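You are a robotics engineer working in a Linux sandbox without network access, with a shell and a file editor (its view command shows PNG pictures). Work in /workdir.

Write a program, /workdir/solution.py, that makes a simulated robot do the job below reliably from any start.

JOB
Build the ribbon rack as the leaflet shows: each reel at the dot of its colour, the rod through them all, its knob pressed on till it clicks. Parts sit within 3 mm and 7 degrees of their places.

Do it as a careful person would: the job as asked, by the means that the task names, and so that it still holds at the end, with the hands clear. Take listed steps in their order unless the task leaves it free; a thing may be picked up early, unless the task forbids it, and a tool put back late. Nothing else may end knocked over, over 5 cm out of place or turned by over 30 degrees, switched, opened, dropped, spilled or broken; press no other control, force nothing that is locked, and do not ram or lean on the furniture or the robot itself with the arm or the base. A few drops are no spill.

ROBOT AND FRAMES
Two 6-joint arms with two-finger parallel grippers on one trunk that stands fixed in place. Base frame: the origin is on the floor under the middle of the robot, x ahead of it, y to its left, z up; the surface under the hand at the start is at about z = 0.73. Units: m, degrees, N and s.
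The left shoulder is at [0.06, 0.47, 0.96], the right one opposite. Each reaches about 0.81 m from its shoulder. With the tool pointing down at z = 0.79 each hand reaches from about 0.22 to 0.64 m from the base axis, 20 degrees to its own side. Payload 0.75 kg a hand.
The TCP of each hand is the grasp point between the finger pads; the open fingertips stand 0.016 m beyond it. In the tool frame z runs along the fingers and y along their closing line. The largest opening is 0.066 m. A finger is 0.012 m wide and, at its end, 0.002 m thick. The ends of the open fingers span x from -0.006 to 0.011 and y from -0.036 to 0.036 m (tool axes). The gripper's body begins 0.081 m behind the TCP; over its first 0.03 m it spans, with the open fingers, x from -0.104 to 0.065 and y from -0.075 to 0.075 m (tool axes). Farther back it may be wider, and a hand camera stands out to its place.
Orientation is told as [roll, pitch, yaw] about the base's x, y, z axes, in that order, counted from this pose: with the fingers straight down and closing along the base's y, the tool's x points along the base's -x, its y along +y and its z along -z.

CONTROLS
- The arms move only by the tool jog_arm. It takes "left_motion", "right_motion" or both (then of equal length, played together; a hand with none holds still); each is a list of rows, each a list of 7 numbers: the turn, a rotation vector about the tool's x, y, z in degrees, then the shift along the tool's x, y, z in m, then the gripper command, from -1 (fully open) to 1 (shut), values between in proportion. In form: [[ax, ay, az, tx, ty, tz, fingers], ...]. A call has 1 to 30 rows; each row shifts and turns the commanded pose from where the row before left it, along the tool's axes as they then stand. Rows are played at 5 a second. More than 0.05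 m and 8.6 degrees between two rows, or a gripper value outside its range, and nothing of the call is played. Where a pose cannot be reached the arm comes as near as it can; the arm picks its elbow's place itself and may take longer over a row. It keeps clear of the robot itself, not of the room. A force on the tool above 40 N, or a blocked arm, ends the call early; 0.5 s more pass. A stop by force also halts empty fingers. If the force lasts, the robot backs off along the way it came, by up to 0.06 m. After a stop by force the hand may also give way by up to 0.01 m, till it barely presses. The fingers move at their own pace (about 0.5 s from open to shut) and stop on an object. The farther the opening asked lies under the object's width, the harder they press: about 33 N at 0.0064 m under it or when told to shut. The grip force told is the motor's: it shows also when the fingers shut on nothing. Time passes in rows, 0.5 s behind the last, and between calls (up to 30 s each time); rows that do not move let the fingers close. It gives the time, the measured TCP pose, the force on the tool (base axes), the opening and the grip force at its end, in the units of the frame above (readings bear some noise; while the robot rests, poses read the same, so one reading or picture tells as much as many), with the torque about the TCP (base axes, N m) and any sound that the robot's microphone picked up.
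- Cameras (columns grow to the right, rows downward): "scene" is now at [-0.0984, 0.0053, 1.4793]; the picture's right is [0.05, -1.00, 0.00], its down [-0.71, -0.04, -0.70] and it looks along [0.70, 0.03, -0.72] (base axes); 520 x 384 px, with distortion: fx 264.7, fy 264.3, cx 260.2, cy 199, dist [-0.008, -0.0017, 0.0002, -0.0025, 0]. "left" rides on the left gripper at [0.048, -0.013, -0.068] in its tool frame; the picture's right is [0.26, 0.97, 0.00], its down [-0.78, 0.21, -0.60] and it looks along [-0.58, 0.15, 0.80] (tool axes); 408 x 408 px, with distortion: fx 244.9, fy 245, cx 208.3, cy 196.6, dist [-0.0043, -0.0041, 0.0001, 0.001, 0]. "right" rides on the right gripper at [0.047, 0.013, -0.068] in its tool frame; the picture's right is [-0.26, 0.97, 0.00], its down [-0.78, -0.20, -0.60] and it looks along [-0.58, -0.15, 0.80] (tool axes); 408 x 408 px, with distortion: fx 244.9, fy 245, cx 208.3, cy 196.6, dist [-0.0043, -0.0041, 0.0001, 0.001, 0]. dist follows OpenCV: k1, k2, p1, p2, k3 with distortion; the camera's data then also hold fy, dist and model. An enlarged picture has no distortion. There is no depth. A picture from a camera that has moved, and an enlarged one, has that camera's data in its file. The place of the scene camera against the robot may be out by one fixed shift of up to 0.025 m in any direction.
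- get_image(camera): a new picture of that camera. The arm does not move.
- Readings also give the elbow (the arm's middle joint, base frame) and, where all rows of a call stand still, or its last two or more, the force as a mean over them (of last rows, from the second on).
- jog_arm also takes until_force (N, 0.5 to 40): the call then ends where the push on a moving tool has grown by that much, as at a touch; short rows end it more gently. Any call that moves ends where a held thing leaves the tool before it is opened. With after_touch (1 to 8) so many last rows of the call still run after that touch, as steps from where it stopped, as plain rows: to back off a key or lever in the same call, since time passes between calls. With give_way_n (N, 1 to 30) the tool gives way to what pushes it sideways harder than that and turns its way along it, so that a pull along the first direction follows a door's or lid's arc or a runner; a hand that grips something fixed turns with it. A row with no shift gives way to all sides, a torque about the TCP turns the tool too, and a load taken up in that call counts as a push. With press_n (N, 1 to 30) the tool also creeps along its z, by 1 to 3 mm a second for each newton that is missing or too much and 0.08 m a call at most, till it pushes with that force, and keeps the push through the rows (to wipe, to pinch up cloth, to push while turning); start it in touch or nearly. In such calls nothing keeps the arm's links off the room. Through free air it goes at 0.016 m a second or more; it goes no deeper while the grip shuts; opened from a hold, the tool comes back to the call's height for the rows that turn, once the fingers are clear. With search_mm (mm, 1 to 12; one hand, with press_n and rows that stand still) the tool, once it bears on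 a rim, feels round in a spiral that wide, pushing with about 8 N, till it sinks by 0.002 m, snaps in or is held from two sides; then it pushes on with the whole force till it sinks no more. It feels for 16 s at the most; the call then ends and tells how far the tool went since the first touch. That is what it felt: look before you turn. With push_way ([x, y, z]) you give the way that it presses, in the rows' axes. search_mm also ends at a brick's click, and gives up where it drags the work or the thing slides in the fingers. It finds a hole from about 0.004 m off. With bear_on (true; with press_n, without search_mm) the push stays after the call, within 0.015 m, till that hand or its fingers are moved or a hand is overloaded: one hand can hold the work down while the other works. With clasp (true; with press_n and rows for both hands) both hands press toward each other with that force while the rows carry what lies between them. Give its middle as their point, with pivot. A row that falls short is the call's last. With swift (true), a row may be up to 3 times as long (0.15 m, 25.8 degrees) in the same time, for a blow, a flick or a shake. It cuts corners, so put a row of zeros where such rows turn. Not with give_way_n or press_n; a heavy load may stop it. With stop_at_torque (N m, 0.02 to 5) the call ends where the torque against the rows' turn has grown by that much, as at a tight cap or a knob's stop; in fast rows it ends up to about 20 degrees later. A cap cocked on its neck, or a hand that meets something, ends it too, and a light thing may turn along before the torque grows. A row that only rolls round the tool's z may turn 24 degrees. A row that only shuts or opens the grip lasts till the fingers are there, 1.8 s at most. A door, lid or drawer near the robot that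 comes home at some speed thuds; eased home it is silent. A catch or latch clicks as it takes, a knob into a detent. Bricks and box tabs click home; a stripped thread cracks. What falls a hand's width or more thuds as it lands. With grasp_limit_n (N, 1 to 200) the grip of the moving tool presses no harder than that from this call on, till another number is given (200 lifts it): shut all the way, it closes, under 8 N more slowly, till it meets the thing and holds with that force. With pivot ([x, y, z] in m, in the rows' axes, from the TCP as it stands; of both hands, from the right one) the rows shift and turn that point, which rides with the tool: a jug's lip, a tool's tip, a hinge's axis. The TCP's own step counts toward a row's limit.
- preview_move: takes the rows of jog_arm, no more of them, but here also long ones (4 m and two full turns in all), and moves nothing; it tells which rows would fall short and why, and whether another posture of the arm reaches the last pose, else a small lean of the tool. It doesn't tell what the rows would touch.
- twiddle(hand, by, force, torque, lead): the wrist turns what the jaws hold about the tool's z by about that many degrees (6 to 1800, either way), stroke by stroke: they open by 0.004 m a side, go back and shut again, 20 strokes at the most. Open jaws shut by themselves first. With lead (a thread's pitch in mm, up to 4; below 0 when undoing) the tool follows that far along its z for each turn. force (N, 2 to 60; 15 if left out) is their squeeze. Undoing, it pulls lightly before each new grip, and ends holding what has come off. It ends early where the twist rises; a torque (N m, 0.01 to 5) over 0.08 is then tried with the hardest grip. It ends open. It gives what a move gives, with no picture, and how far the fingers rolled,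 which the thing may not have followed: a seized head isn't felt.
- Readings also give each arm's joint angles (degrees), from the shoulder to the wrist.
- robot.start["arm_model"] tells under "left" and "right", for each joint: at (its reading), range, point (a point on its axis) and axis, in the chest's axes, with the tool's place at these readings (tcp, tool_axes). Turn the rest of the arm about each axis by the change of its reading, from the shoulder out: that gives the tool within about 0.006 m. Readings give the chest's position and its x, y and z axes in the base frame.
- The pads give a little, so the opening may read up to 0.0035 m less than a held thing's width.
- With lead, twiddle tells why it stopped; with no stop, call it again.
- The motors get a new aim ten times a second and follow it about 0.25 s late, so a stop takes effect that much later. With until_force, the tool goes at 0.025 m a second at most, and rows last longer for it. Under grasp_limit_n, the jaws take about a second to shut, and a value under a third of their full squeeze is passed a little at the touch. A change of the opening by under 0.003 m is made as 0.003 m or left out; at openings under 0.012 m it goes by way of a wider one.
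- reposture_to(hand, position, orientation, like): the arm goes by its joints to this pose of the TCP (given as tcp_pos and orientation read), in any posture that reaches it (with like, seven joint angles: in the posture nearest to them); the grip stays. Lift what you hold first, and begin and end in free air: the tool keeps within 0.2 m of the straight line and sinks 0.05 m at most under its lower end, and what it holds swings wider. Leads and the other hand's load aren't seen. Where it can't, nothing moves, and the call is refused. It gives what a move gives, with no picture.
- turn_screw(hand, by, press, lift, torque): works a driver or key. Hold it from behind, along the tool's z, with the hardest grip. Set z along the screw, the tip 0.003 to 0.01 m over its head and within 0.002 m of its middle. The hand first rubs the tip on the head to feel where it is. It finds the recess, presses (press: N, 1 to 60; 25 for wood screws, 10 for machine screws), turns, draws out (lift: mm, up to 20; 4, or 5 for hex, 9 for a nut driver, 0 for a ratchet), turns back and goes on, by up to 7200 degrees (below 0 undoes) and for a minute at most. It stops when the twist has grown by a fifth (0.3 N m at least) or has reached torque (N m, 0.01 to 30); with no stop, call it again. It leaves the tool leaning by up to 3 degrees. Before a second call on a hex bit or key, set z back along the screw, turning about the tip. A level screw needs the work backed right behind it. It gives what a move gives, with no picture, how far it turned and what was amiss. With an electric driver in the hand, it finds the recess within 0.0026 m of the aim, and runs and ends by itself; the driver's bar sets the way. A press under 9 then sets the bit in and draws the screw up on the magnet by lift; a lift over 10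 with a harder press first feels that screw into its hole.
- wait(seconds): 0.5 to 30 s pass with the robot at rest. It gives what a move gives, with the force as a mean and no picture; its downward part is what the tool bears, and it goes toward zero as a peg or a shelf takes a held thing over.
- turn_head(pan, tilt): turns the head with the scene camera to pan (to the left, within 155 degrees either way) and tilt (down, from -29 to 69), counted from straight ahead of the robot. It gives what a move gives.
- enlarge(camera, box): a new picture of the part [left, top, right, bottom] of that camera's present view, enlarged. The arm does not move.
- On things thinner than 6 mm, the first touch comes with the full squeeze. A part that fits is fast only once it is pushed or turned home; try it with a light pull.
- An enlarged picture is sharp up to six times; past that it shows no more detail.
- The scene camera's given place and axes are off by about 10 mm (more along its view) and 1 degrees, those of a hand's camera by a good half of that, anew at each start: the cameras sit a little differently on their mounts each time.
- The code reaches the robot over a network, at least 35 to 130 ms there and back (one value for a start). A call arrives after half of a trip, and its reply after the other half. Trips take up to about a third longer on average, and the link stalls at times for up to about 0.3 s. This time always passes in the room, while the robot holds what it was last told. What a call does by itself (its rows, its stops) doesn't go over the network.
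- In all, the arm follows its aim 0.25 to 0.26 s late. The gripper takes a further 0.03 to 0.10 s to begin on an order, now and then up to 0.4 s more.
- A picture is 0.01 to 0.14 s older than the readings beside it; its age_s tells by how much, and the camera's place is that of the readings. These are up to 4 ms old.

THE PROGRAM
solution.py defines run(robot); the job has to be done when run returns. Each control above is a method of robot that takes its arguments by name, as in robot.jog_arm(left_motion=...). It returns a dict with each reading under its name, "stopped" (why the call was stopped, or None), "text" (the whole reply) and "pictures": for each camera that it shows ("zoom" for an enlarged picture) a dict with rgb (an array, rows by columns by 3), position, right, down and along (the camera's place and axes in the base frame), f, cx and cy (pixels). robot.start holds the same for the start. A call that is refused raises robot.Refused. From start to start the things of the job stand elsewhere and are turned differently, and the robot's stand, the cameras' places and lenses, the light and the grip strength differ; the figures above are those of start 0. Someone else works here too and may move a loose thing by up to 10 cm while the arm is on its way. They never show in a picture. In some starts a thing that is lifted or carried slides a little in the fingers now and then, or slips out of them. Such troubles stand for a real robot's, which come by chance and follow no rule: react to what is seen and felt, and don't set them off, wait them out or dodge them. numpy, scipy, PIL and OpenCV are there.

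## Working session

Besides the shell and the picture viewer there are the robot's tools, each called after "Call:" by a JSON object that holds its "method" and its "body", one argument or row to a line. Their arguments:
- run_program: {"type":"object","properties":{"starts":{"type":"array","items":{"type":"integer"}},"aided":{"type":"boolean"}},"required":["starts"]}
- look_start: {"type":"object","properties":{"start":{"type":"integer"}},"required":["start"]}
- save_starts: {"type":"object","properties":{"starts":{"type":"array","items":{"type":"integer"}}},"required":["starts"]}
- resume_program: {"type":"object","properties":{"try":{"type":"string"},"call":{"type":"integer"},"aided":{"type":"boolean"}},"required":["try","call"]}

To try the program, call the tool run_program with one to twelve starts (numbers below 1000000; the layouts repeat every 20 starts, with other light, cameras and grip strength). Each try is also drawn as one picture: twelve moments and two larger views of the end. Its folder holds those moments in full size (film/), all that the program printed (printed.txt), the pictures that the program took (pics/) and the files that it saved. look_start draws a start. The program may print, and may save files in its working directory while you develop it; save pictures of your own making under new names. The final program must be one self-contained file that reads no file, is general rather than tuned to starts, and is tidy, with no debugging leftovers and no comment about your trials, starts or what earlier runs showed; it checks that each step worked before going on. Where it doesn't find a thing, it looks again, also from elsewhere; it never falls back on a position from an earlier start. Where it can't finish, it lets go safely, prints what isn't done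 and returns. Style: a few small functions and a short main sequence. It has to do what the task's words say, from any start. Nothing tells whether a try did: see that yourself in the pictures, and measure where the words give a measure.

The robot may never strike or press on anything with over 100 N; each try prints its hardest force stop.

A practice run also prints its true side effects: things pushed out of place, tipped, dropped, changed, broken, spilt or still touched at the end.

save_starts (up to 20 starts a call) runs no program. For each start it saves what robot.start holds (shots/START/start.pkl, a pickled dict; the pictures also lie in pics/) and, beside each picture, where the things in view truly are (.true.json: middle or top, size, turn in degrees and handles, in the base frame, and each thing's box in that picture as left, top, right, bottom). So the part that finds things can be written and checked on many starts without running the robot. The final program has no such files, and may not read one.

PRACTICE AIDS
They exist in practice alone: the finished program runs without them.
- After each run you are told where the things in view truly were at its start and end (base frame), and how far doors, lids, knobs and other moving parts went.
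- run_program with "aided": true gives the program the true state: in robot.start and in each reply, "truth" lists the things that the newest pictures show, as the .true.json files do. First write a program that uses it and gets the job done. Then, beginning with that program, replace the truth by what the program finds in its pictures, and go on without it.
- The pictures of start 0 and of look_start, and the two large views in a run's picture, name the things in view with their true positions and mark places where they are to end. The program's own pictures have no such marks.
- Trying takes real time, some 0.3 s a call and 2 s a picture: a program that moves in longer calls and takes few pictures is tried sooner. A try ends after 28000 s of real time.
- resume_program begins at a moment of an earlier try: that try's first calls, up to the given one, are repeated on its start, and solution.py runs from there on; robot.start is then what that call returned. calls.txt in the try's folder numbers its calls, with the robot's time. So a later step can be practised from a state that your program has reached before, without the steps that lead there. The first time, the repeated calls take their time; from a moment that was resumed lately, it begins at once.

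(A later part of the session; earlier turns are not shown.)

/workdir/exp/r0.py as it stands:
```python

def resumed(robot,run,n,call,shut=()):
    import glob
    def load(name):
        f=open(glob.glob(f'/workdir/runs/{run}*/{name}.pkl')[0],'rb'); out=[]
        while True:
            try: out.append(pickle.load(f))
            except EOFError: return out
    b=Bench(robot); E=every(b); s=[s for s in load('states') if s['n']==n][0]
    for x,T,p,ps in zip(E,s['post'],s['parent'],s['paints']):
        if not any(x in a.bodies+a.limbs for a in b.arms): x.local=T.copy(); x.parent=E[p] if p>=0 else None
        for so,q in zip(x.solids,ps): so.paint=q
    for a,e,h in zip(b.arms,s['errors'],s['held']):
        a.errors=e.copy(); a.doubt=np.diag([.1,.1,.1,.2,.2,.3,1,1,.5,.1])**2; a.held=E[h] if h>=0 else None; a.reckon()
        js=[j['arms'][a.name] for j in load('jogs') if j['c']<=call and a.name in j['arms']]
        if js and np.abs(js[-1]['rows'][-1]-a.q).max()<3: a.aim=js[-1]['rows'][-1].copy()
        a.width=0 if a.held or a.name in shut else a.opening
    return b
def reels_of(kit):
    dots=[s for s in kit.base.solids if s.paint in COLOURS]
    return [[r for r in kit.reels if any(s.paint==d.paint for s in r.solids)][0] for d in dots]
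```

```bash
cd /workdir && wc -l src/*.py && cat build.sh d.sh r.sh
```

```text
  101 src/a_head.py
  140 src/b_shapes.py
  200 src/c_kit.py
  280 src/d_vision.py
  240 src/e_arm.py
  196 src/f_eyes.py
  112 src/g_plan.py
  422 src/h_moves.py
  159 src/z_main.py
 1850 total
#!/bin/sh
# usage: build.sh [tail file]  (default: src/z_main.py)
cd /workdir; cat src/[a-y]_*.py ${1:-src/z_main.py} > solution.py; python3 -m py_compile solution.py
#!/bin/sh
cd /workdir; cat ${1:-src/z_main.py} exp/debug.py > /tmp/t.py; ./build.sh /tmp/t.py
#!/bin/sh
cd /workdir; cat src/z_main.py exp/r0.py exp/$1.py > /tmp/u.py; ./d.sh /tmp/u.py
```

```bash
cd /workdir && cat src/h_moves.py
```

```text
# ---------------------------------------------------------------- moving the hands

def travel(bench, arm, T):
    """Moves the hand to T, or as near as it reaches."""
    T = arm.within_reach(T)
    for _ in range(3):
        if max(apart(arm.hand.local, T)) > 14:
            arm.follow(clear_path(bench, arm, T))
    if max(apart(arm.hand.local, T)) > 25:
        raise Stuck(f'the {arm.name} hand is held up')


def travel_both(bench, targets):
    """Moves each hand to its target; the one that withdraws farther to its own side goes first."""
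    for arm in sorted(targets, key=lambda arm: (arm.hand.local - targets[arm])[1, 3] * arm.side):
        travel(bench, arm, targets[arm])


def beside(bench, arm, y):
    """A post for the idle hand on its own side, with its camera on the place y along the base."""
    return bench.kit.base.world @ post((-10, y + arm.side * 215, 135), -arm.side * 90, 20)


def lift(arm, height):
    arm.glide(raised(arm.hand.local, 16), 4)
    arm.glide(arm.within_reach(raised(arm.hand.local, height - 16)), 10)


def rise(bench):
    """Takes both hands straight up till they are above everything on the mat."""
    for arm in bench.arms:
        arm.width = 0 if arm.held else max(arm.width, 20)
        if arm.hand.local[2, 3] < MAT_HEIGHT + 110:
            lift(arm, MAT_HEIGHT + 130 - arm.hand.local[2, 3])
        arm.width = 0 if arm.held else FULL_OPENING


def step_aside(bench, x=-40, y=300):
    travel_both(bench, {arm: bench.kit.mat.world @ post((x, arm.side * y, 170), -arm.side * 40, 20) for arm in bench.arms})


def grasp(bench, part, way):
    """Closes the hand on the part, while the other hand, if empty, goes to watch the place it is meant for."""
    arm, idle, base = way.arm, way.arm.mate, bench.kit.base
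    free = {part: RESTING, base: SLIDING}

    def target():
        return part.world @ way.turn @ way.grip.pose

    arm.width = min(way.grip.opening + 20, FULL_OPENING)
    targets = {arm: raised(backed(target(), 35), 30)}
    if not idle.held:
        ys = [(inverse(base.world) @ T)[1, 3] for T in (targets[arm], way.place.world)]
        idle.width, targets[idle] = FULL_OPENING, beside(bench, idle, max(ys, key=lambda y: y * idle.side))
    travel_both(bench, targets)
    if not idle.held:
        bench.check(idle, {base: SLIDING})
    bench.check(arm, free)
    others, roomy = bench.surroundings(), min(way.grip.opening + 10, FULL_OPENING)
    arm.width = max(roomy, way.grip.opening, key=lambda width: round(hand_bulks(width)[0].gap(target(), others, 4)))
    for _ in range(3):
        arm.glide(backed(target(), 28), 10)
        bench.check(arm, free)
        arm.settle(backed(target(), 26), 1.5)
        arm.glide(backed(target(), 12), 6)
        arm.settle(backed(target(), 11), 2.2, 2)
        arm.glide(target(), 6)
        if arm.settle(target(), 1.2, 3) < 3.5:
            break
    else:
        arm.glide(backed(target(), 32), 6)
        raise Missing(part)
    arm.set_fingers(0)
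    arm.way = way
    if abs(arm.opening - way.grip.across) > 3.5:
        let_go(arm)
        raise Missing(part)


def take(bench, part, way):
    grasp(bench, part, way)
    bench.look(way.arm, {part: RESTING, bench.kit.base: SLIDING})
    way.arm.held, way.arm.grasp.local = part, np.eye(4)
    part.last_place = Place(part.parent, part.local)
    part.ride_on(way.arm.grasp)


def let_go(arm):
    arm.held = None
    arm.set_fingers(arm.way.grip.opening)
    arm.glide(backed(arm.hand.local, 32), 6)


@contextmanager
def holding(bench, thing, way):
    """Holds a thing that stays on what it rests on."""
    grasp(bench, thing, way)
    try:
        yield
    finally:
        let_go(way.arm)


# ---------------------------------------------------------------- fitting the parts

class Delivery:
    """A held part on its way to a place, which it enters from a vantage along that vantage's longest axis."""

    def __init__(self, bench, arm, place):
        self.bench, self.arm, self.place, self.part, self.base = bench, arm, place, arm.held, bench.kit.base
        self.lower, self.vantage = LOWERING[self.part.name if place.parent is self.base else 'mat']
        self.axis = np.abs(self.vantage) == np.abs(self.vantage).max()
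        self.axes = place.local[:3, :3] if place.parent is self.base else np.eye(3)
        poses = place.world @ self.part.turns @ arm.hand.within(self.part)
        cost, k = stance(arm, poses, arm.way.grip.opening, bench.surroundings(self.part))
        if cost == np.inf:
            k = np.argmin([sum(apart(T, arm.way.landing)) for T in poses])
        self.part.local = self.part.local @ inverse(self.part.turns[k])

    def hand(self, at=(0, 0, 0), offset=np.eye(4)):
        """The hand's pose that holds the part this far from its place."""
        return self.place.parent.world @ pose(self.axes @ at) @ self.place.local @ offset @ self.arm.hand.within(self.part)

    def miss(self, point=(0, 0, 0)):
        """How far a point of the part is from its place."""
        return carry(self.part.within(self.place.parent) - self.place.local, point) @ self.axes

    def look(self, point=(0, 0, 20), *overhead):
        """Looks with the hand, with the other hand at a point of the part, and with the head at any further ones."""
        sights = [(self.arm.mate.camera, point)] + [(self.bench.head, at) for at in overhead]
        closely = [(camera, carry(self.part.world, at), 140) for camera, at in sights]
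        return self.bench.check(self.arm, {self.arm.grasp: IN_HAND, self.base: SLIDING}, closely)

    def set_down(self, depth):
        """Lowers the part onto its seat, and a little more if the joints have stuck short of it."""
        self.arm.glide(self.hand((0, 0, -depth)), 3)
        if self.miss()[2] > 1:
            self.arm.glide(self.hand((0, 0, -depth - 1)), 3)

    def seated(self, within):
        self.look()
        return self.part.sits(self.place, within, 6)

    def force(self, *along_place):
        return self.place.world[:3, :3] @ along_place

    def back_off(self):
        self.arm.glide(self.hand(self.axis * self.vantage), 5)

    def attempt(self):
        """Tries once to bring the part into its place; draws it back if that fails."""
        travel(self.bench, self.arm, self.hand(self.vantage))
        done = False
        try:
            self.look(*[(0, 0, 20)] * 2)
            done = self.lower(self)
        finally:
            if not done:
                self.back_off()
        return done


def lower_on_mat(job):
    job.arm.glide(job.hand((0, 0, 14)), 8)
    job.look()
    job.arm.settle(job.hand((0, 0, 7)), 1.0, 3)
    job.set_down(2)
    job.look()
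    return job.part.sits(job.place, 5, 5)


def lower_plate(job):
    """Dips one lower corner into the slot, draws it to the slot's corner and stands the plate up."""
    arm, s = job.arm, job.arm.side

    def at(x, y, z, lean, tip):
        corner = turned(X, -s * lean) @ turned(Y, -tip) @ pose((22, -3 * s, 0))
        return job.hand((x - 22.3, s * (3.3 - y), BASE_TOP - SLOT_FLOOR + z), corner)

    arm.glide(at(3, 1.5, 10, 7, 7), 8)
    job.look()
    arm.settle(at(3, 1.5, 2.5, 7, 7))
    stations = [((3, 1.5, -1, 7, 7), (0, 0, -2.2), 3), ((2, -0.5, -2.5, 7, 7), (0, 2.2, -2.2), 4),
                ((0, 0, -5, 3, 6), (-3, 1.5, -3), 4), ((0, 0, -6, 0, 0), (-3, 1.5, -4.5), 5),
                ((0.3, 0.3, -12, 0, 0), (0, 0, -6), 5), ((0.3, 0.3, -12, 0, 0), (0, 0, -3), 2)]
    arm.press([(at(*p), job.force(f[0], s * f[1], f[2]), n) for p, f, n in stations], job.part.world[:3, 3])
    return job.seated(2.2)


def lower_reel(job):
    """Feeds the reel down between two plates into its cradle, where it centres itself."""
    arm = job.arm
    arm.glide(job.hand((0, 0, 50)), 8)
    job.look((0, 0, 0))
    for _ in range(3):
        arm.settle(job.hand((0, 0, 45)), 0.7)
        arm.glide(job.hand((0, 0, 34)), 4)
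        if job.miss()[2] > 38 and abs(job.miss()[1]) < 1.5:
            arm.glide(job.hand((0, 0, 34)), 4)
        if job.miss()[2] < 38:
            arm.glide(job.hand((0, 0, 12)), 5)
            job.look((0, 0, 0))
            job.set_down(0.5)
            break
    return job.seated(3.5)


def lower_rail(job):
    """Lowers the rail onto its pins, and rubs it about on their tips if they miss the holes."""
    arm, (near, far) = job.arm, np.outer((102, -102), job.arm.side * Y)
    arm.glide(job.hand((0, 0, 22)), 8)
    job.look(far, near, far)
    arm.settle(job.hand((0, 0, 15)), 0.7)
    job.look(far, near, far)
    arm.settle(job.hand((0, 0, 14)), 0.7, 3)
    arm.glide(job.hand((0, 0, 5)), 3)
    for stroke in ((0, 4), (0, -4)), ((2.5, -3), (2.5, 3)), ((-2.5, 3), (-2.5, -3)):
        if job.miss()[2] > 7.5:
            stations = [job.hand((x, y, 7)) for x, y in stroke] + [job.hand((0, 0, 5))]
            arm.press([(T, job.force(0, 0, -1), 3) for T in stations], job.part.world[:3, 3])
    if job.miss()[2] < 8.5:
        job.set_down(1)
    job.look(far, near, far)
    return (np.abs([job.miss(near), job.miss(far)]) < (4.5, 4.5, 8)).all()


def thread_rod(job):
    """Leads the tip through one plate after the other, and tries again a little aside where it meets one."""
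    bench, arm, watcher, s = job.bench, job.arm, job.arm.mate, job.arm.side
    for k in range(7):
        touch, middle = slot_y(k) - 2 - ROD_TIP, (0, 90 - 25 * k, 0)
        if k in (0, 2):
            travel(bench, watcher, beside(bench, watcher, 30 * s) if k else job.base.world @ post((15, 10 * s, 170), 90 * s, 5))
            bench.look(watcher)
        for x, z in ((0, 0), (0, 0), (0, 2), (0, -2), (2, 0), (-2, 0)):
            if k == 0 or job.miss()[1] > touch - 8:
                arm.glide(job.hand((x, touch - 10, z + 1.5)), 5)
                job.look(middle, middle)
                arm.settle(job.hand((x, touch - 4, z + 1.5)), 1.0, 3)
                job.look(middle, middle)
            arm.glide(job.hand((x, touch + 9, z + 1.5)), 3)
            job.look(middle, middle)
            if job.miss()[1] > touch + 5:
                break
        else:
            return False
    arm.glide(job.hand((0, 1, 1)), 3)
    job.look()
    return job.miss()[1] > -3


def squeeze(arm, force, point):
    """Pushes briefly with this force, against the other hand; returns whether something was heard to snap home."""
    rests = {a: a.aim for a in (arm, arm.mate)}
    bends = {arm: arm.bend(force, point), arm.mate: arm.mate.bend(-force, point)}
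    replies = [jog({a: rests[a] + np.outer((0.25, 0.5, 0.75, 1, 1), bends[a]) for a in rests}, swift=True),
               jog({a: np.linspace(a.aim, rests[a], 6)[1:] for a in rests})]
    return any(sound in str(reply.get('heard')) for reply in replies for sound in ('snap', 'click'))


def slip_on_knob(job):
    """Slips the knob over the rod's tip as far as it goes lightly, while the other hand holds the rod home by its head."""
    arm, backer, knob, rod, mouth = job.arm, job.arm.mate, job.part, job.bench.kit.rod, (0, -10, 0)

    def along(body):
        return body.within(rod)[1, 3]

    with holding(job.bench, rod, on_the_spot(job.bench, rod, BACKING_GRIPS)):
        pinched = along(backer.hand)
        backer.press([(backer.hand.local, job.force(0, 4, 0), 5)], backer.hand.local[:3, 3])
        backer.glide(backer.hand.local)
        home = along(backer.hand)
        if home > pinched + 5.5:
            return False
        arm.glide(job.hand((0, 24, 0)), 8)
        job.look(mouth, mouth)
        arm.settle(job.hand((0, 18, 0)), 1.0, 12)
        arm.glide(job.hand((0, 1, 0)), 2)
        job.look(mouth, mouth)
        if along(knob) + home - along(backer.hand) > ROD_TIP + 4:
            arm.glide(job.hand((0, 24, 0)), 4)
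            return False
        knob.clicked = squeeze(arm, job.force(0, -14, 0), knob.world[:3, 3])
    return True


def press_home(bench):
    """Sets shut fingertips on the rod's head and on the knob and presses them together, ever harder till it clicks."""
    base, rod, knob = bench.kit.base, bench.kit.rod, bench.kit.knob
    ways = {rod: on_the_spot(bench, rod, HEAD_PUSHES), knob: on_the_spot(bench, knob, KNOB_PUSHES)}

    def target(part, short):
        return backed(part.world @ ways[part].turn @ ways[part].grip.pose, short)

    travel_both(bench, {way.arm: target(part, 30) for part, way in ways.items()})
    for push in 20, 27, 33, 38, 43, 48:
        for part, way in ways.items():
            bench.check(way.arm, {base: SLIDING, knob: RESTING}, [(bench.head, knob.world[:3, 3], 140)])
            way.arm.set_fingers(0)
            way.arm.settle(target(part, 6))
            way.arm.glide(target(part, 0), 2)
        knob.clicked = squeeze(ways[knob].arm, -push * rod.world[:3, 1], knob.world[:3, 3])
        for part, way in ways.items():
            way.arm.glide(target(part, 30), 6)
            way.arm.set_fingers(40)
        if knob.clicked:
            return
    raise Stuck('the knob would not click')


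LOWERING = {'end': (lower_plate, (0, 0, 70)), 'divider': (lower_plate, (0, 0, 70)), 'reel': (lower_reel, (0, 0, 68)),
            'rail': (lower_rail, (0, 0, 55)), 'rod': (thread_rod, (0, -262, 15)), 'knob': (slip_on_knob, (0, 40, 20)),
            'mat': (lower_on_mat, (0, 0, 45))}


def put(bench, arm, place):
    """Carries the held part to the place, lets go of it once it sits there and sees that it stays."""
    job = Delivery(bench, arm, place)
    if np.abs(job.miss()[~job.axis]).max() < 4 and job.part.sits(place, np.inf, 10):
        job.back_off()
    else:
        lift(arm, 45)
    if not any(job.attempt() for _ in range(4)):
        raise Stuck(f'the {job.part.name} would not go into its place')
    job.part.ride_on(place.parent)
    let_go(arm)
    bench.check(arm, {job.part: RESTING, job.base: SLIDING}, [(arm.mate.camera, job.part.world[:3, 3], 140)])


def set_aside(bench, arm):
    """Puts the held part down on the free place of the mat that the hand reaches best, or else where it was."""
    part, others = arm.held, bench.surroundings(arm.held)
    places = clearings(bench, part)
    costs = [stance(arm, place.world @ part.turns @ arm.hand.within(part), arm.way.grip.opening, others)[0]
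             + place.cost + apart(place.world, part.world)[0] / 200 for place in places]
    place = places[np.argmin(costs)] if min(costs, default=np.inf) < np.inf else part.last_place
    y = place.within(bench.kit.base)[1, 3]
    travel(bench, arm.mate, beside(bench, arm.mate, max(0, y, key=lambda y: y * arm.mate.side)))
    put(bench, arm, place)


def leave(bench, arm):
    """Lowers the held part straight onto whatever is under it and lets go."""
    load, others, T = Bulk(arm.bodies + [arm.held], arm.hand.local), bench.surroundings(arm.held), arm.hand.local
    while load.gap(T, others) > 1 and T[2, 3] > MAT_HEIGHT:
        T = raised(T, -2)
    arm.glide(T, 4)
    let_go(arm)


def draw_base(bench):
    """Draws the base by one of its wedges to where both hands reach all of it well."""
    base = bench.kit.base
    for leeway in (1.3, 1, 1, 1):
        x, y, _, _, _, yaw = twist(base.local)
        if (np.abs([x - 56, y, yaw]) < leeway * np.array([14, 25, 6])).all():
            return
        goal = Place(bench.kit.mat, pose((54, np.clip(y, -12, 12), 0)))
        dx, dy, _, _, _, turn = twist(goal.within(base))
        drag = 6 * unit(np.array([dx, dy, np.radians(turn) * 75])) * (1, 1, 75)
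        grips = [grip((-19, y, 36.5), 0, 0, t, (22, 32), abs(drag[2] + 19 * drag[1] + y * drag[0]) / 60)
                 for y in slot_y(np.arange(6) + 0.5) for t in (20, 30, 40, 48)]
        way = first_leg(bench, base, goal, (), grips)
        if way.cost == np.inf:
            return
        with holding(bench, base, way):
            force = base.world[:3, :3] @ np.r_[drag[:2], 0]
            start, end = way.arm.hand.local, goal.world @ way.arm.hand.within(base)
            way.arm.press([(start, force, 3), (end, force, 18), (end, 0 * force, 3)], start[:3, 3])
            base.local = goal.local
        locate_base(bench)


# ---------------------------------------------------------------- finding what has gone astray

def locate_base(bench):
    for x, y in ((-40, 300), (-100, 380), (30, 400)):
        step_aside(bench, x, y)
        if bench.find_base():
            return
    raise Stuck('the base was not found')


def locate_part(bench, part):
    """Looks for a part with all three cameras, from one side after the other, till they agree on its pose."""
    part.ride_on(bench.kit.mat)
    skin, sightings, poses = part.skin(), [], part.world[None]
    point = np.r_[carry(part.world, part.middle)[:2], MAT_HEIGHT + 20]
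    for swing, distances, enough in (0, (170, 170), 0.6), (20, (70, 230), 0.55), (-20, (230, 70), 0.5), (0, (170, 170), 0.3):
        spot = np.clip(point, (270, -400, 0), (560, 400, MAT_HEIGHT + 60))
        headings = [np.degrees(np.arctan2(spot[1] - 470 * arm.side, spot[0] - 60)) + swing for arm in bench.arms]
        travel_both(bench, {arm: pose(spot, heading * Z) @ post((-distance, 0, 140), 0, 10)
                            for arm, heading, distance in zip(bench.arms, headings, distances)})
        bench.look(bench.right)
        for width in (1000, part.size + 90):
            bench.look(bench.left, {}, [(camera, point, width) for camera in (bench.head, bench.left.camera, bench.right.camera)])
            sightings = sightings[-9:] + [Sighting(view, bench.bodies) for view in bench.views[1:]]
            poses = likely_poses(part, skin, sightings, poses)
            point = carry(poses[0], part.middle)
        if best_fit(bench, part, skin, sightings, poses) > enough:
            if (np.abs(carry(part.within(bench.kit.base), part.middle)[:2]) < (62, 125)).all():
                part.ride_on(bench.kit.base)
            return
    raise Stuck(f'the {part.name} was not found')


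def recover(bench):
    """Finds all that is lost. A part that is still held is put down and then sought anew."""
    if bench.lost:
        rise(bench)
    if bench.kit.base in bench.lost:
        bench.lost.remove(bench.kit.base)
        locate_base(bench)
    for part in list(bench.lost):
        locate_part(bench, part)
        bench.lost.remove(part)
    for arm in bench.arms:
        if part := arm.held:
            set_aside(bench, arm)
            raise Missing(part)
```

```bash
cd /workdir && cat src/e_arm.py src/z_main.py exp/r0.py exp/r10.py t64.py
```

```text
# ---------------------------------------------------------------- the arms

UPPER_ARM, FOREARM, WRIST = np.array([60.0, 0, 300]), 300.0, 200.0
EASY_SPAN, FULL_OPENING = 585.0, 66.0
JOINT_LOW, JOINT_HIGH = np.array([-170, -98, 28, -168, 16, -168]), np.array([170, 66, 168, 168, 120, 168])
DEAD_BAND = np.array([0.28, 0.7, 0.4, 0.1, 0.1, 0.15])
STIFFNESS = np.array([1.42, 8.0, 6.5, 0.8, 1.6, 0.8])


def links(side, q):
    """The frames of the six joints and of the tool; side is 1 for the left arm and -1 for the right."""
    frames = [pose((60, 470 * side, 960), (0, 0, -side * q[0]))]
    for at, axis, angle in (((0, 0, 0), Y, q[1]), (UPPER_ARM, Y, q[2]), (FOREARM * Z, -side * Z, q[3]),
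                            ((0, 0, 0), Y, q[4]), ((0, 0, 0), -side * Z, q[5]), (WRIST * Z, Z, 0)):
        frames.append(frames[-1] @ pose(at, axis * angle))
    return frames


def joints_for(side, T):
    """Joint angles for one or many tool poses, and the distance from the shoulder to the wrist."""
    wrist = T[..., :3, 3] - WRIST * T[..., :3, 2] - (60, 470 * side, 960)
    upper, span = np.linalg.norm(UPPER_ARM), np.linalg.norm(wrist, axis=-1)
    bend = np.arccos(np.clip((span ** 2 - upper ** 2 - FOREARM ** 2) / (2 * upper * FOREARM), -1, 1))
    lean = np.arctan2(np.hypot(wrist[..., 0], wrist[..., 1]), wrist[..., 2])
    lean -= np.arctan2(FOREARM * np.sin(bend), upper + FOREARM * np.cos(bend))
    offset, swing = np.arctan2(UPPER_ARM[0], UPPER_ARM[2]), np.arctan2(wrist[..., 1], wrist[..., 0])
    R = Rotation.from_euler('yz', np.stack([lean + bend, swing], -1).reshape(-1, 2)).inv().as_matrix()
    R = R.reshape(T.shape[:-2] + (3, 3)) @ T[..., :3, :3]
    roll, spin = np.arctan2(R[..., 1, 2], R[..., 0, 2]), np.arctan2(R[..., 2, 1], -R[..., 2, 0])
    pitch = np.arccos(np.clip(R[..., 2, 2], -1, 1))
    return np.degrees(np.stack([-side * swing, lean - offset, bend + offset, -side * roll, pitch, -side * spin], -1)), span


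def jacobian(side, q):
    """Shift and turn of the tool, in its own frame, for a degree of each joint."""
    frames = links(side, q)
    back = inverse(frames[-1])
    columns = []
    for frame, axis in zip(frames, (-side * Z, Y, Y, -side * Z, Y, -side * Z)):
        local = back @ frame
        way = local[:3, :3] @ axis
        columns.append(np.r_[np.radians(np.cross(local[:3, 3], way)), way])
    return np.array(columns).T


def read_pose(reply, name):
    T = np.eye(4)
    T[:3, :3] = Rotation.from_euler('xyz', reply[name + '_orientation'], degrees=True).as_matrix()
    T[:3, 3] = np.array(reply[name + '_tcp_pos']) * 1000
    return T @ FINGERS_DOWN


def went_wrong(reply):
    return bool(reply['stopped']) or 'out of reach' in reply['text']


def jog(aims, **manner):
    """Plays rows of joint angles on one arm or both, and notices when a hand loses what it holds."""
    first = next(iter(aims))
    try:
        reply = first.robot.jog_arm(**{arm.name + '_motion': arm.rows(rows) for arm, rows in aims.items()}, **manner)
    except first.robot.Refused as refusal:
        raise Stuck(f'a move was refused ({refusal})') from None
    for arm in first, first.mate:
        arm.take_reading(reply)
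        if arm in aims:
            arm.aim = arm.q.copy() if went_wrong(reply) else np.array(aims[arm][-1])
    for arm in first, first.mate:
        if arm.held and (arm.opening < 2.5 or f'{arm.name} hand): the held thing left' in str(reply['stopped'])):
            lost, arm.held = arm.held, None
            raise Missing(lost)
    return reply


class Arm:
    """One arm. `hand` is where the hand truly is, from the readings and what the pictures have taught."""

    def __init__(self, robot, name, side, reading):
        self.robot, self.name, self.side = robot, name, side
        self.hand = Body('hand', palm_shape())
        self.fingers = finger_pair(FULL_OPENING, self.hand)
        self.bodies = [self.hand] + self.fingers
        self.grasp, self.held, self.way, self.mate = Body('grasp', (), self.hand), None, None, None
        self.camera = Camera(robot, name, self.hand, read_pose(reading, name))
        self.limbs = [Body('limb', [box((-35, reach), (-35, 35), (-30, 330), 'unknown', 30)]) for reach in (95, 40)]
        self.errors = np.zeros(10)
        self.doubt = np.diag([1, 1, 1, 2, 2, 3, 20, 20, 3, 1.5]) ** 2
        self.rest, self.seen_at = np.zeros(6), np.eye(4)
        self.width, self.setbacks = FULL_OPENING, []
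        self.take_reading(reading)
        self.aim = self.q.copy()

    @property
    def stand(self):
        return pose(self.errors[6:9], self.errors[9] * Z)

    def joints(self, T):
        """The readings at which the hand would truly be at T."""
        return joints_for(self.side, inverse(self.stand) @ T)[0] - self.errors[:6]

    def tool(self, q):
        return self.stand @ links(self.side, q + self.errors[:6])[-1]

    def strain(self, T):
        """Costs for many hand poses, which grow toward the joints' limits and near poses where the hand got stuck."""
        q = self.joints(T)
        room = np.minimum(q - JOINT_LOW, JOINT_HIGH - q)
        costs = np.where(room.min(-1) > 0, (3 * np.exp(-room / (10, 10, 14, 10, 12, 10))).sum(-1), np.inf)
        for near in (inverse(setback) @ T for setback in self.setbacks):
            costs += 4 * (np.linalg.norm(near[:, :3, 3], axis=1) < 95) * (np.trace(near, axis1=1, axis2=2) > 3.8)
        return costs

    def within_reach(self, T):
        """The pose, drawn toward the shoulder if the arm would be nearly stretched there, and within the joints' limits."""
        wrist = backed(T, WRIST)[:3, 3] - carry(self.stand, (60, 470 * self.side, 960))
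        T = pose(unit(wrist) * min(0, EASY_SPAN - np.linalg.norm(wrist))) @ T
        return self.tool(np.clip(self.joints(T), JOINT_LOW, JOINT_HIGH))

    def take_reading(self, reply):
        self.q = joints_for(self.side, read_pose(reply, self.name))[0]
        self.opening = reply[self.name + '_opening'] * 1000
        for finger, s in zip(self.fingers, (-1, 1)):
            finger.local = pose(s * self.opening / 2 * Y)
        self.reckon()

    def reckon(self):
        T = self.tool(self.q)
        distance, angle = apart(self.seen_at, T)
        rest = self.rest * np.exp(-(distance / 80) ** 2 - (angle / 25) ** 2)
        self.hand.local = T @ pose(rest[:3], rest[3:])
        for limb, frame in zip(self.limbs, links(self.side, self.q + self.errors[:6])[1:3]):
            limb.local = self.stand @ frame

    def error_terms(self):
        T = self.hand.local
        back = T[:3, :3].T
        stand = np.block([[back, (back @ np.radians(np.cross(Z, T[:3, 3])))[:, None]], [np.zeros((3, 3)), back[:, 2:]]])
        return np.c_[jacobian(self.side, self.q), stand]

    def spread(self):
        terms = self.error_terms()
        return np.sqrt(np.diag(terms @ self.doubt @ terms.T)) + (1.5, 1.5, 1.5, 0.5, 0.5, 0.5)

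    def learn(self, covariance):
        """Takes the hand's pose, just fitted to a picture, into the model of the readings' errors."""
        terms = self.error_terms()
        noise = 4 * covariance + np.diag([1, 1, 1, 0.08, 0.08, 0.08])
        gain = self.doubt @ terms.T @ np.linalg.inv(terms @ self.doubt @ terms.T + noise)
        self.errors += gain @ twist(inverse(self.tool(self.q)) @ self.hand.local)
        self.doubt -= gain @ terms @ self.doubt
        self.seen_at = self.tool(self.q)
        self.rest = twist(inverse(self.seen_at) @ self.hand.local)

    def rows(self, aims):
        poses = [links(self.side, q)[-1] for q in [self.aim, *aims]]
        steps = [twist(inverse(a) @ b) for a, b in zip(poses, poses[1:])]
        return [[*map(float, np.r_[s[3:], s[:3] / 1000]), 1 - 2 * float(self.width) / FULL_OPENING] for s in steps]

    def in_steps(self, aims):
        """The aims with more between them where a step is longer than a row may be."""
        out = [self.aim]
        for q in aims:
            before = out[-1]
            n = int(max(np.array(apart(links(self.side, before)[-1], links(self.side, q)[-1])) / (42, 7.5))) + 1
            out += [before + (q - before) * k / n for k in range(1, n + 1)]
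        return out[1:]

    def play(self, aims):
        """Commands these joint angles, one row each; returns the reply."""
        aims = self.in_steps(aims)
        for first in range(0, len(aims), 30):
            part = aims[first:first + 30]
            reply = jog({self: part})
            if went_wrong(reply):
                break
        return reply

    def lead(self, path):
        """The path with each joint commanded ahead by its dead band."""
        aims, lead = [], self.aim - self.q
        for before, q in zip([self.q, *path], path):
            lead = np.clip(np.clip(lead, -DEAD_BAND, DEAD_BAND) + 6 * (q - before), -DEAD_BAND, DEAD_BAND)
            aims.append(q + lead)
        return np.array(aims)

    def follow(self, path):
        """Moves through these joint angles in free air, and learns from where the joints come to rest."""
        start, aims = self.q, self.lead(path)
        reply = self.play(aims)
        if not went_wrong(reply):
            self.aim = self.aim - np.clip(path[-1] - self.q, -0.5, 0.5) * (np.abs(self.q - start) > 0.15) * 0.6
            self.aim = self.q + np.clip(self.aim - self.q, -3, 3)
        return reply

    def bend(self, force, point):
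        """How far the joints must be commanded on to push with this force at this point."""
        back = inverse(self.hand.local)
        push, lever = back[:3, :3] @ force, carry(back, point)
        J = jacobian(self.side, self.q)
        return (np.degrees(push @ J[:3]) + np.cross(lever, push) @ J[3:]) / 1000 / STIFFNESS

    def press(self, stations, point):
        """Goes through (pose, force, rows) stations, pushing at `point` with each station's force."""
        path, bends, here, bend = [], [], self.hand.local, np.zeros(6)
        for T, force, n in stations:
            after = self.bend(force, point)
            path += [between(here, T, k / n) for k in range(1, n + 1)]
            bends += [bend + (after - bend) * k / n for k in range(1, n + 1)]
            here, bend = T, after
        return self.play(self.lead(self.joints(np.array(path)) + self.q - self.joints(self.hand.local)) + bends)

    def settle(self, T, near=0.8, tries=6):
        """Steps to T till the readings agree with it; returns the distance left."""
        for _ in range(tries):
            if max(apart(self.hand.local, T)) < near:
                break
            self.glide(T, 6)
        return apart(self.hand.local, T)[0]

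    def line(self, T, step):
        """Joint angles along the straight way to T, about `step` apart."""
        here = self.hand.local
        distance, angle = apart(here, T)
        n = int(max(distance / step, angle / min(5, step / 2))) + 2
        return self.joints(np.array([between(here, T, k / n) for k in range(1, n + 1)])) + self.q - self.joints(here)

    def glide(self, T, step=10):
        return self.follow(self.line(T, step))

    def arc(self, start, end):
        """Joint angles along the joints' own way between two postures, easing in and out."""
        distance, angle = apart(self.tool(start), self.tool(end))
        n = int(max(distance / 22, angle / 5, np.abs(end - start).max() / 6)) + 2
        return start + np.outer(0.5 - 0.5 * np.cos(np.arange(1, n + 1) * np.pi / n), end - start)

    def set_fingers(self, width):
        self.width = width
        return self.play([self.aim] * 2)


# ---------------------------------------------------------------- the job

Step = namedtuple('Step', 'part goal stops')


def calibrate(bench, arm):
    """Shows the hand's camera the fingers, at two openings and before various backgrounds, till it is known how it sits."""
    shots = []
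    for heading, tilt in (0, 35), (-30, 20), (10, 55), (-60, 35):
        travel(bench, arm, bench.kit.mat.world @ post((-20, arm.side * 200, 170), arm.side * heading, tilt))
        for width in 28, FULL_OPENING:
            arm.set_fingers(width)
            shots.append((arm.camera.view(), finger_pair(arm.opening, arm.hand)))
        if bench.calibrate(arm, shots):
            return


def survey(bench):
    """Finds the mat and the base, and learns how the cameras sit and how the arms' readings err."""
    if not bench.find_mat():
        travel_both(bench, {arm: post((330, arm.side * 480, 1020), 0, 10) for arm in bench.arms})
        if not bench.find_mat():
            raise Stuck('the mat was not found')
    bench.find_base()
    for arm in bench.arms:
        calibrate(bench, arm)
        for (x, y, z), heading, tilt in ((-20, 200, 170), 0, 10), ((40, 330, 160), -90, 20), ((-40, 300, 170), -40, 20):
            travel(bench, arm, bench.kit.mat.world @ post((x, arm.side * y, z), arm.side * heading, tilt))
            bench.look(arm)
    locate_base(bench)


def colour_costs(bench, spots, middle):
    """For each spot, which is a list of solids, how unlike each paint it looks."""
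    costs, seen = np.zeros((len(spots), len(PAINTS))), np.zeros(len(spots))
    for x, y, heading in ((-110, 0, 0), (-70, 50, -30), (-70, -50, 30), (-140, 30, 0), (-30, 90, -60)):
        travel(bench, bench.left, post(middle + (x, y, 150), heading, 10))
        bench.look(bench.left, {bench.kit.base: SLIDING}, [(bench.head, middle, 300)])
        for sighting in (Sighting(view, bench.bodies) for view in bench.views):
            for k, spot in enumerate(spots):
                shows = binary_erosion(np.isin(sighting.solid, [id(solid) for solid in spot]))
                costs[k] += np.minimum(sighting.unlike[shows], 0.7).sum(0)
                seen[k] += shows.sum()
        if seen.min() > 8:
            break
    if (seen <= 8).sum() > len(spots) // 6:
        raise Stuck('the colours could not be seen')
    return costs / np.maximum(seen, 8)[:, None]


def share_colours(costs):
    return [COLOURS[k] for k in linear_sum_assignment(costs[:, COLOURS])[1]]


def match_reels(bench):
    """Returns the reels in the order of the dots that have their colours, and whether the base is turned round."""
    kit = bench.kit
    ribbons = [[solid for solid in reel.solids if solid.paint == DOT] for reel in kit.reels]
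    colours = share_colours(colour_costs(bench, ribbons, np.mean([reel.world[:3, 3] for reel in kit.reels], 0)))
    for ribbon, colour in zip(ribbons, colours):
        for solid in ribbon:
            solid.paint = colour
    dots = [solid for solid in kit.base.solids if solid.paint == DOT]
    costs = colour_costs(bench, [[dot] for dot in dots], carry(kit.base.world, BASE_TOP * Z))
    row = (costs[:, WOOD] - costs[:, COLOURS].min(1)).reshape(6, 2).sum(0).argmax()
    for dot, blank, colour in zip(dots[row::2], dots[1 - row::2], share_colours(costs[row::2])):
        dot.paint, blank.paint = colour, WOOD
    return [kit.reels[colours.index(dot.paint)] for dot in dots[row::2]], row == 1


def leaflet(kit, reels, turned_round):
    """The leaflet's steps in three stages; each stage locks in the parts of the one before."""
    slots = [kit.on_base(0, slot_y(k), SLOT_FLOOR) for k in (6, 0, 5, 4, 3, 2, 1)]
    bays = [kit.on_base(0, slot_y(k + 0.5), AXLE) for k in range(6)]
    standing = [Step(plate, slot, slots) for plate, slot in zip(kit.ends + kit.dividers, slots)]
    standing += [Step(reel, bay, bays) for reel, bay in zip(reels, bays)]
    rests = [Place(kit.mat, kit.rod.local @ turned(Z, turn)) for turn in (0, 180)]
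    rod = Step(kit.rod, kit.on_base(0, -1, AXLE - 1, 180 * turned_round), rests)
    knob = Step(kit.knob, kit.on_base(0, 116, AXLE - 1, 180 * turned_round), [])
    return standing, [rod], [knob] + [Step(rail, kit.on_base(x, 0, 48), []) for rail, x in zip(kit.rails, (50, -50))]


def open_steps(steps):
    return [step for step in steps if not getattr(step.part, 'clicked', step.part.sits(step.goal))]


def advance(bench, step):
    """Brings a part one leg nearer to its goal."""
    if step.part is bench.kit.knob and step.part.sits(step.goal, 9, 15):
        return press_home(bench)
    others = [part for part in bench.kit.parts if part is not step.part]
    stops = [stop for stop in step.stops if not any(part.sits(stop, 8, 180) for part in others)]
    way = plan(bench, step.part, step.goal, stops)
    take(bench, step.part, way)
    put(bench, way.arm, way.place)
    if way.place is step.goal:
        for arm in bench.arms:
            arm.setbacks.clear()


def inspect(bench, parts):
    """Looks over the rack from both sides and from above; raises Missing for a part that is not in it."""
    base, before = bench.kit.base, [part.local for part in parts]
    rise(bench)
    travel_both(bench, {arm: base.world @ post((-110, arm.side * 190, 150), -arm.side * 60, 15) for arm in bench.arms})
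    bench.check(bench.right, {base: SLIDING})
    closely = [(camera, carry(base.world, (0, 0, AXLE)), 300) for camera in (bench.head, bench.right.camera)]
    bench.check(bench.left, {base: SLIDING, **dict.fromkeys(parts, RESTING)}, closely)
    restore(parts, before)


def work(bench, steps):
    """Works at the first open step till none is left, and makes good what goes wrong on the way."""
    parts, effort, trouble = [step.part for step in steps], Counter(), None
    while max(effort.values(), default=0) < 24:
        part = next((step.part for step in open_steps(steps)), None)
        effort[part] += 1
        try:
            recover(bench)
            if not open_steps(steps):
                return inspect(bench, parts)
            draw_base(bench)
            advance(bench, open_steps(steps)[0])
        except Missing as missing:
            bench.lost.append(missing.thing if missing.thing in parts else bench.kit.base)
            trouble = f'the {missing} keeps going astray'
        except Stuck as stuck:
            effort[part] += 5
            trouble = stuck
        else:
            continue
        if effort[part] > 5:
            for arm in bench.arms:
                arm.setbacks.append(arm.hand.local)
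    raise Stuck(trouble)


def withdraw(bench):
    """Puts down whatever is still held and takes the hands clear."""
    for put_down, arm in product((set_aside, leave), bench.arms):
        with suppress(Stuck, Missing):
            if arm.held:
                put_down(bench, arm)
    with suppress(Stuck, Missing):
        rise(bench)
        step_aside(bench)


def run(robot):
    bench, stages = Bench(robot), []
    try:
        survey(bench)
        stages = leaflet(bench.kit, *match_reels(bench))
        for steps in stages:
            work(bench, steps)
    except Stuck as trouble:
        left = Counter(step.part.name for steps in stages for step in open_steps(steps))
        print(f'Stopped: {trouble}. Not in place:', ', '.join(f'{n} x {name}' for name, n in left.items()) or 'not known')
    withdraw(bench)

def resumed(robot,run,n,call,shut=()):
    import glob
    def load(name):
        f=open(glob.glob(f'/workdir/runs/{run}*/{name}.pkl')[0],'rb'); out=[]
        while True:
            try: out.append(pickle.load(f))
            except EOFError: return out
    b=Bench(robot); E=every(b); s=[s for s in load('states') if s['n']==n][0]
    for x,T,p,ps in zip(E,s['post'],s['parent'],s['paints']):
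        if not any(x in a.bodies+a.limbs for a in b.arms): x.local=T.copy(); x.parent=E[p] if p>=0 else None
        for so,q in zip(x.solids,ps): so.paint=q
    for a,e,h in zip(b.arms,s['errors'],s['held']):
        a.errors=e.copy(); a.doubt=np.diag([.1,.1,.1,.2,.2,.3,1,1,.5,.1])**2; a.held=E[h] if h>=0 else None; a.reckon()
        js=[j['arms'][a.name] for j in load('jogs') if j['c']<=call and a.name in j['arms']]
        if js and np.abs(js[-1]['rows'][-1]-a.q).max()<3: a.aim=js[-1]['rows'][-1].copy()
        a.width=0 if a.held or a.name in shut else a.opening
    return b
def reels_of(kit):
    dots=[s for s in kit.base.solids if s.paint in COLOURS]
    return [[r for r in kit.reels if any(s.paint==d.paint for s in r.solids)][0] for d in dots]
def run(robot):
    late=robot.start.get('left_opening',0)>0.04
    b=resumed(robot,'046_start58',*((185,835) if late else (169,765))); kit=b.kit
    stages=leaflet(kit,reels_of(kit),False)
    if late: kit.knob.ride_on(kit.mat); kit.knob.local=pose((55.8,141.6,11.1),(13.2,-0.3,179.3))
    else:
        goal=stages[2][0].goal
        b.left.way=Way(0,b.left,KNOB_GRIPS[3],np.eye(4),goal,b.left.hand.local)
        put(b,b.left,goal)
    work(b,stages[2][:1])
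    withdraw(b)
"""slip-on attempts: backer push travel, knob tip at contact, result"""
from t26 import *
for d in sorted(glob.glob('runs/%s*'%sys.argv[1])):
    run=os.path.basename(d); L=open(d+'/log.txt').read().split('\n')
    looks=[(int(l.split()[0][1:]),int(l.split()[1][1:]),l) for l in L if re.match(r'  s\d+ c\d+ ',l)]
    J=jogs(run); out=[]
    for k,j in enumerate(J):
        w=j['who']
        if 'slip_on_knob' not in w[:4]: continue
        (nm,a),=list(j['arms'].items())[:1]
        if len(j['arms'])>1: continue
        push='press' in w[:3]; go=len(a['rows'])>=9 and w[2]=='glide' and a['held']
        if not(push or go): continue
        n=[x for x in looks if x[1]<j['c']][-1][0]
        b,_,_,s=replay(run,n,'post'); ar=b.left if nm=='left' else b.right; sg=1 if b.kit.rod.local[1,1]>0 else -1
        F=turned(Z,0 if sg>0 else 180)@inverse(b.kit.base.world)
        if push:
            p0=carry(F@ar.tool(a['q0']),(2.8,0,16)); p1=carry(F@ar.tool(J[k+1]['arms'][nm]['q']),(2.8,0,16))
            out.append('\n   push %.1f'%(p1-p0)[1])
        else:
            after=[x for x in looks if x[1]>j['c']][0]; b,_,_,s=replay(run,after[0],'post'); ar=b.left if nm=='left' else b.right
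            K=b.kit.knob.world; M0=F@ar.tool(a['q0'])@inverse(ar.tool(a['q']))@K
            mq0=J[k-1]['arms'][nm]['mate']; Y0,Y1=F@ar.mate.tool(mq0),F@ar.mate.tool(a['mate'])
            out.append(' backer yaw %.1f at %s yields %s F%s'%(np.degrees(np.arctan2(Y0[1,1],Y0[0,1])+np.pi/2)%180-90,carry(Y0,(2.8,0,16))[[0,2]].round(1),(carry(Y1,(2.8,0,16))-carry(Y0,(2.8,0,16))).round(1),a['force']))
            out.append(' start %s end %s'%((carry(M0,(0,-11,0))-(0,105,59)).round(1),(carry(F@K,(0,-11,0))-(0,105,59)).round(1)))
    print(run,''.join(out).replace('. ',' '))
```

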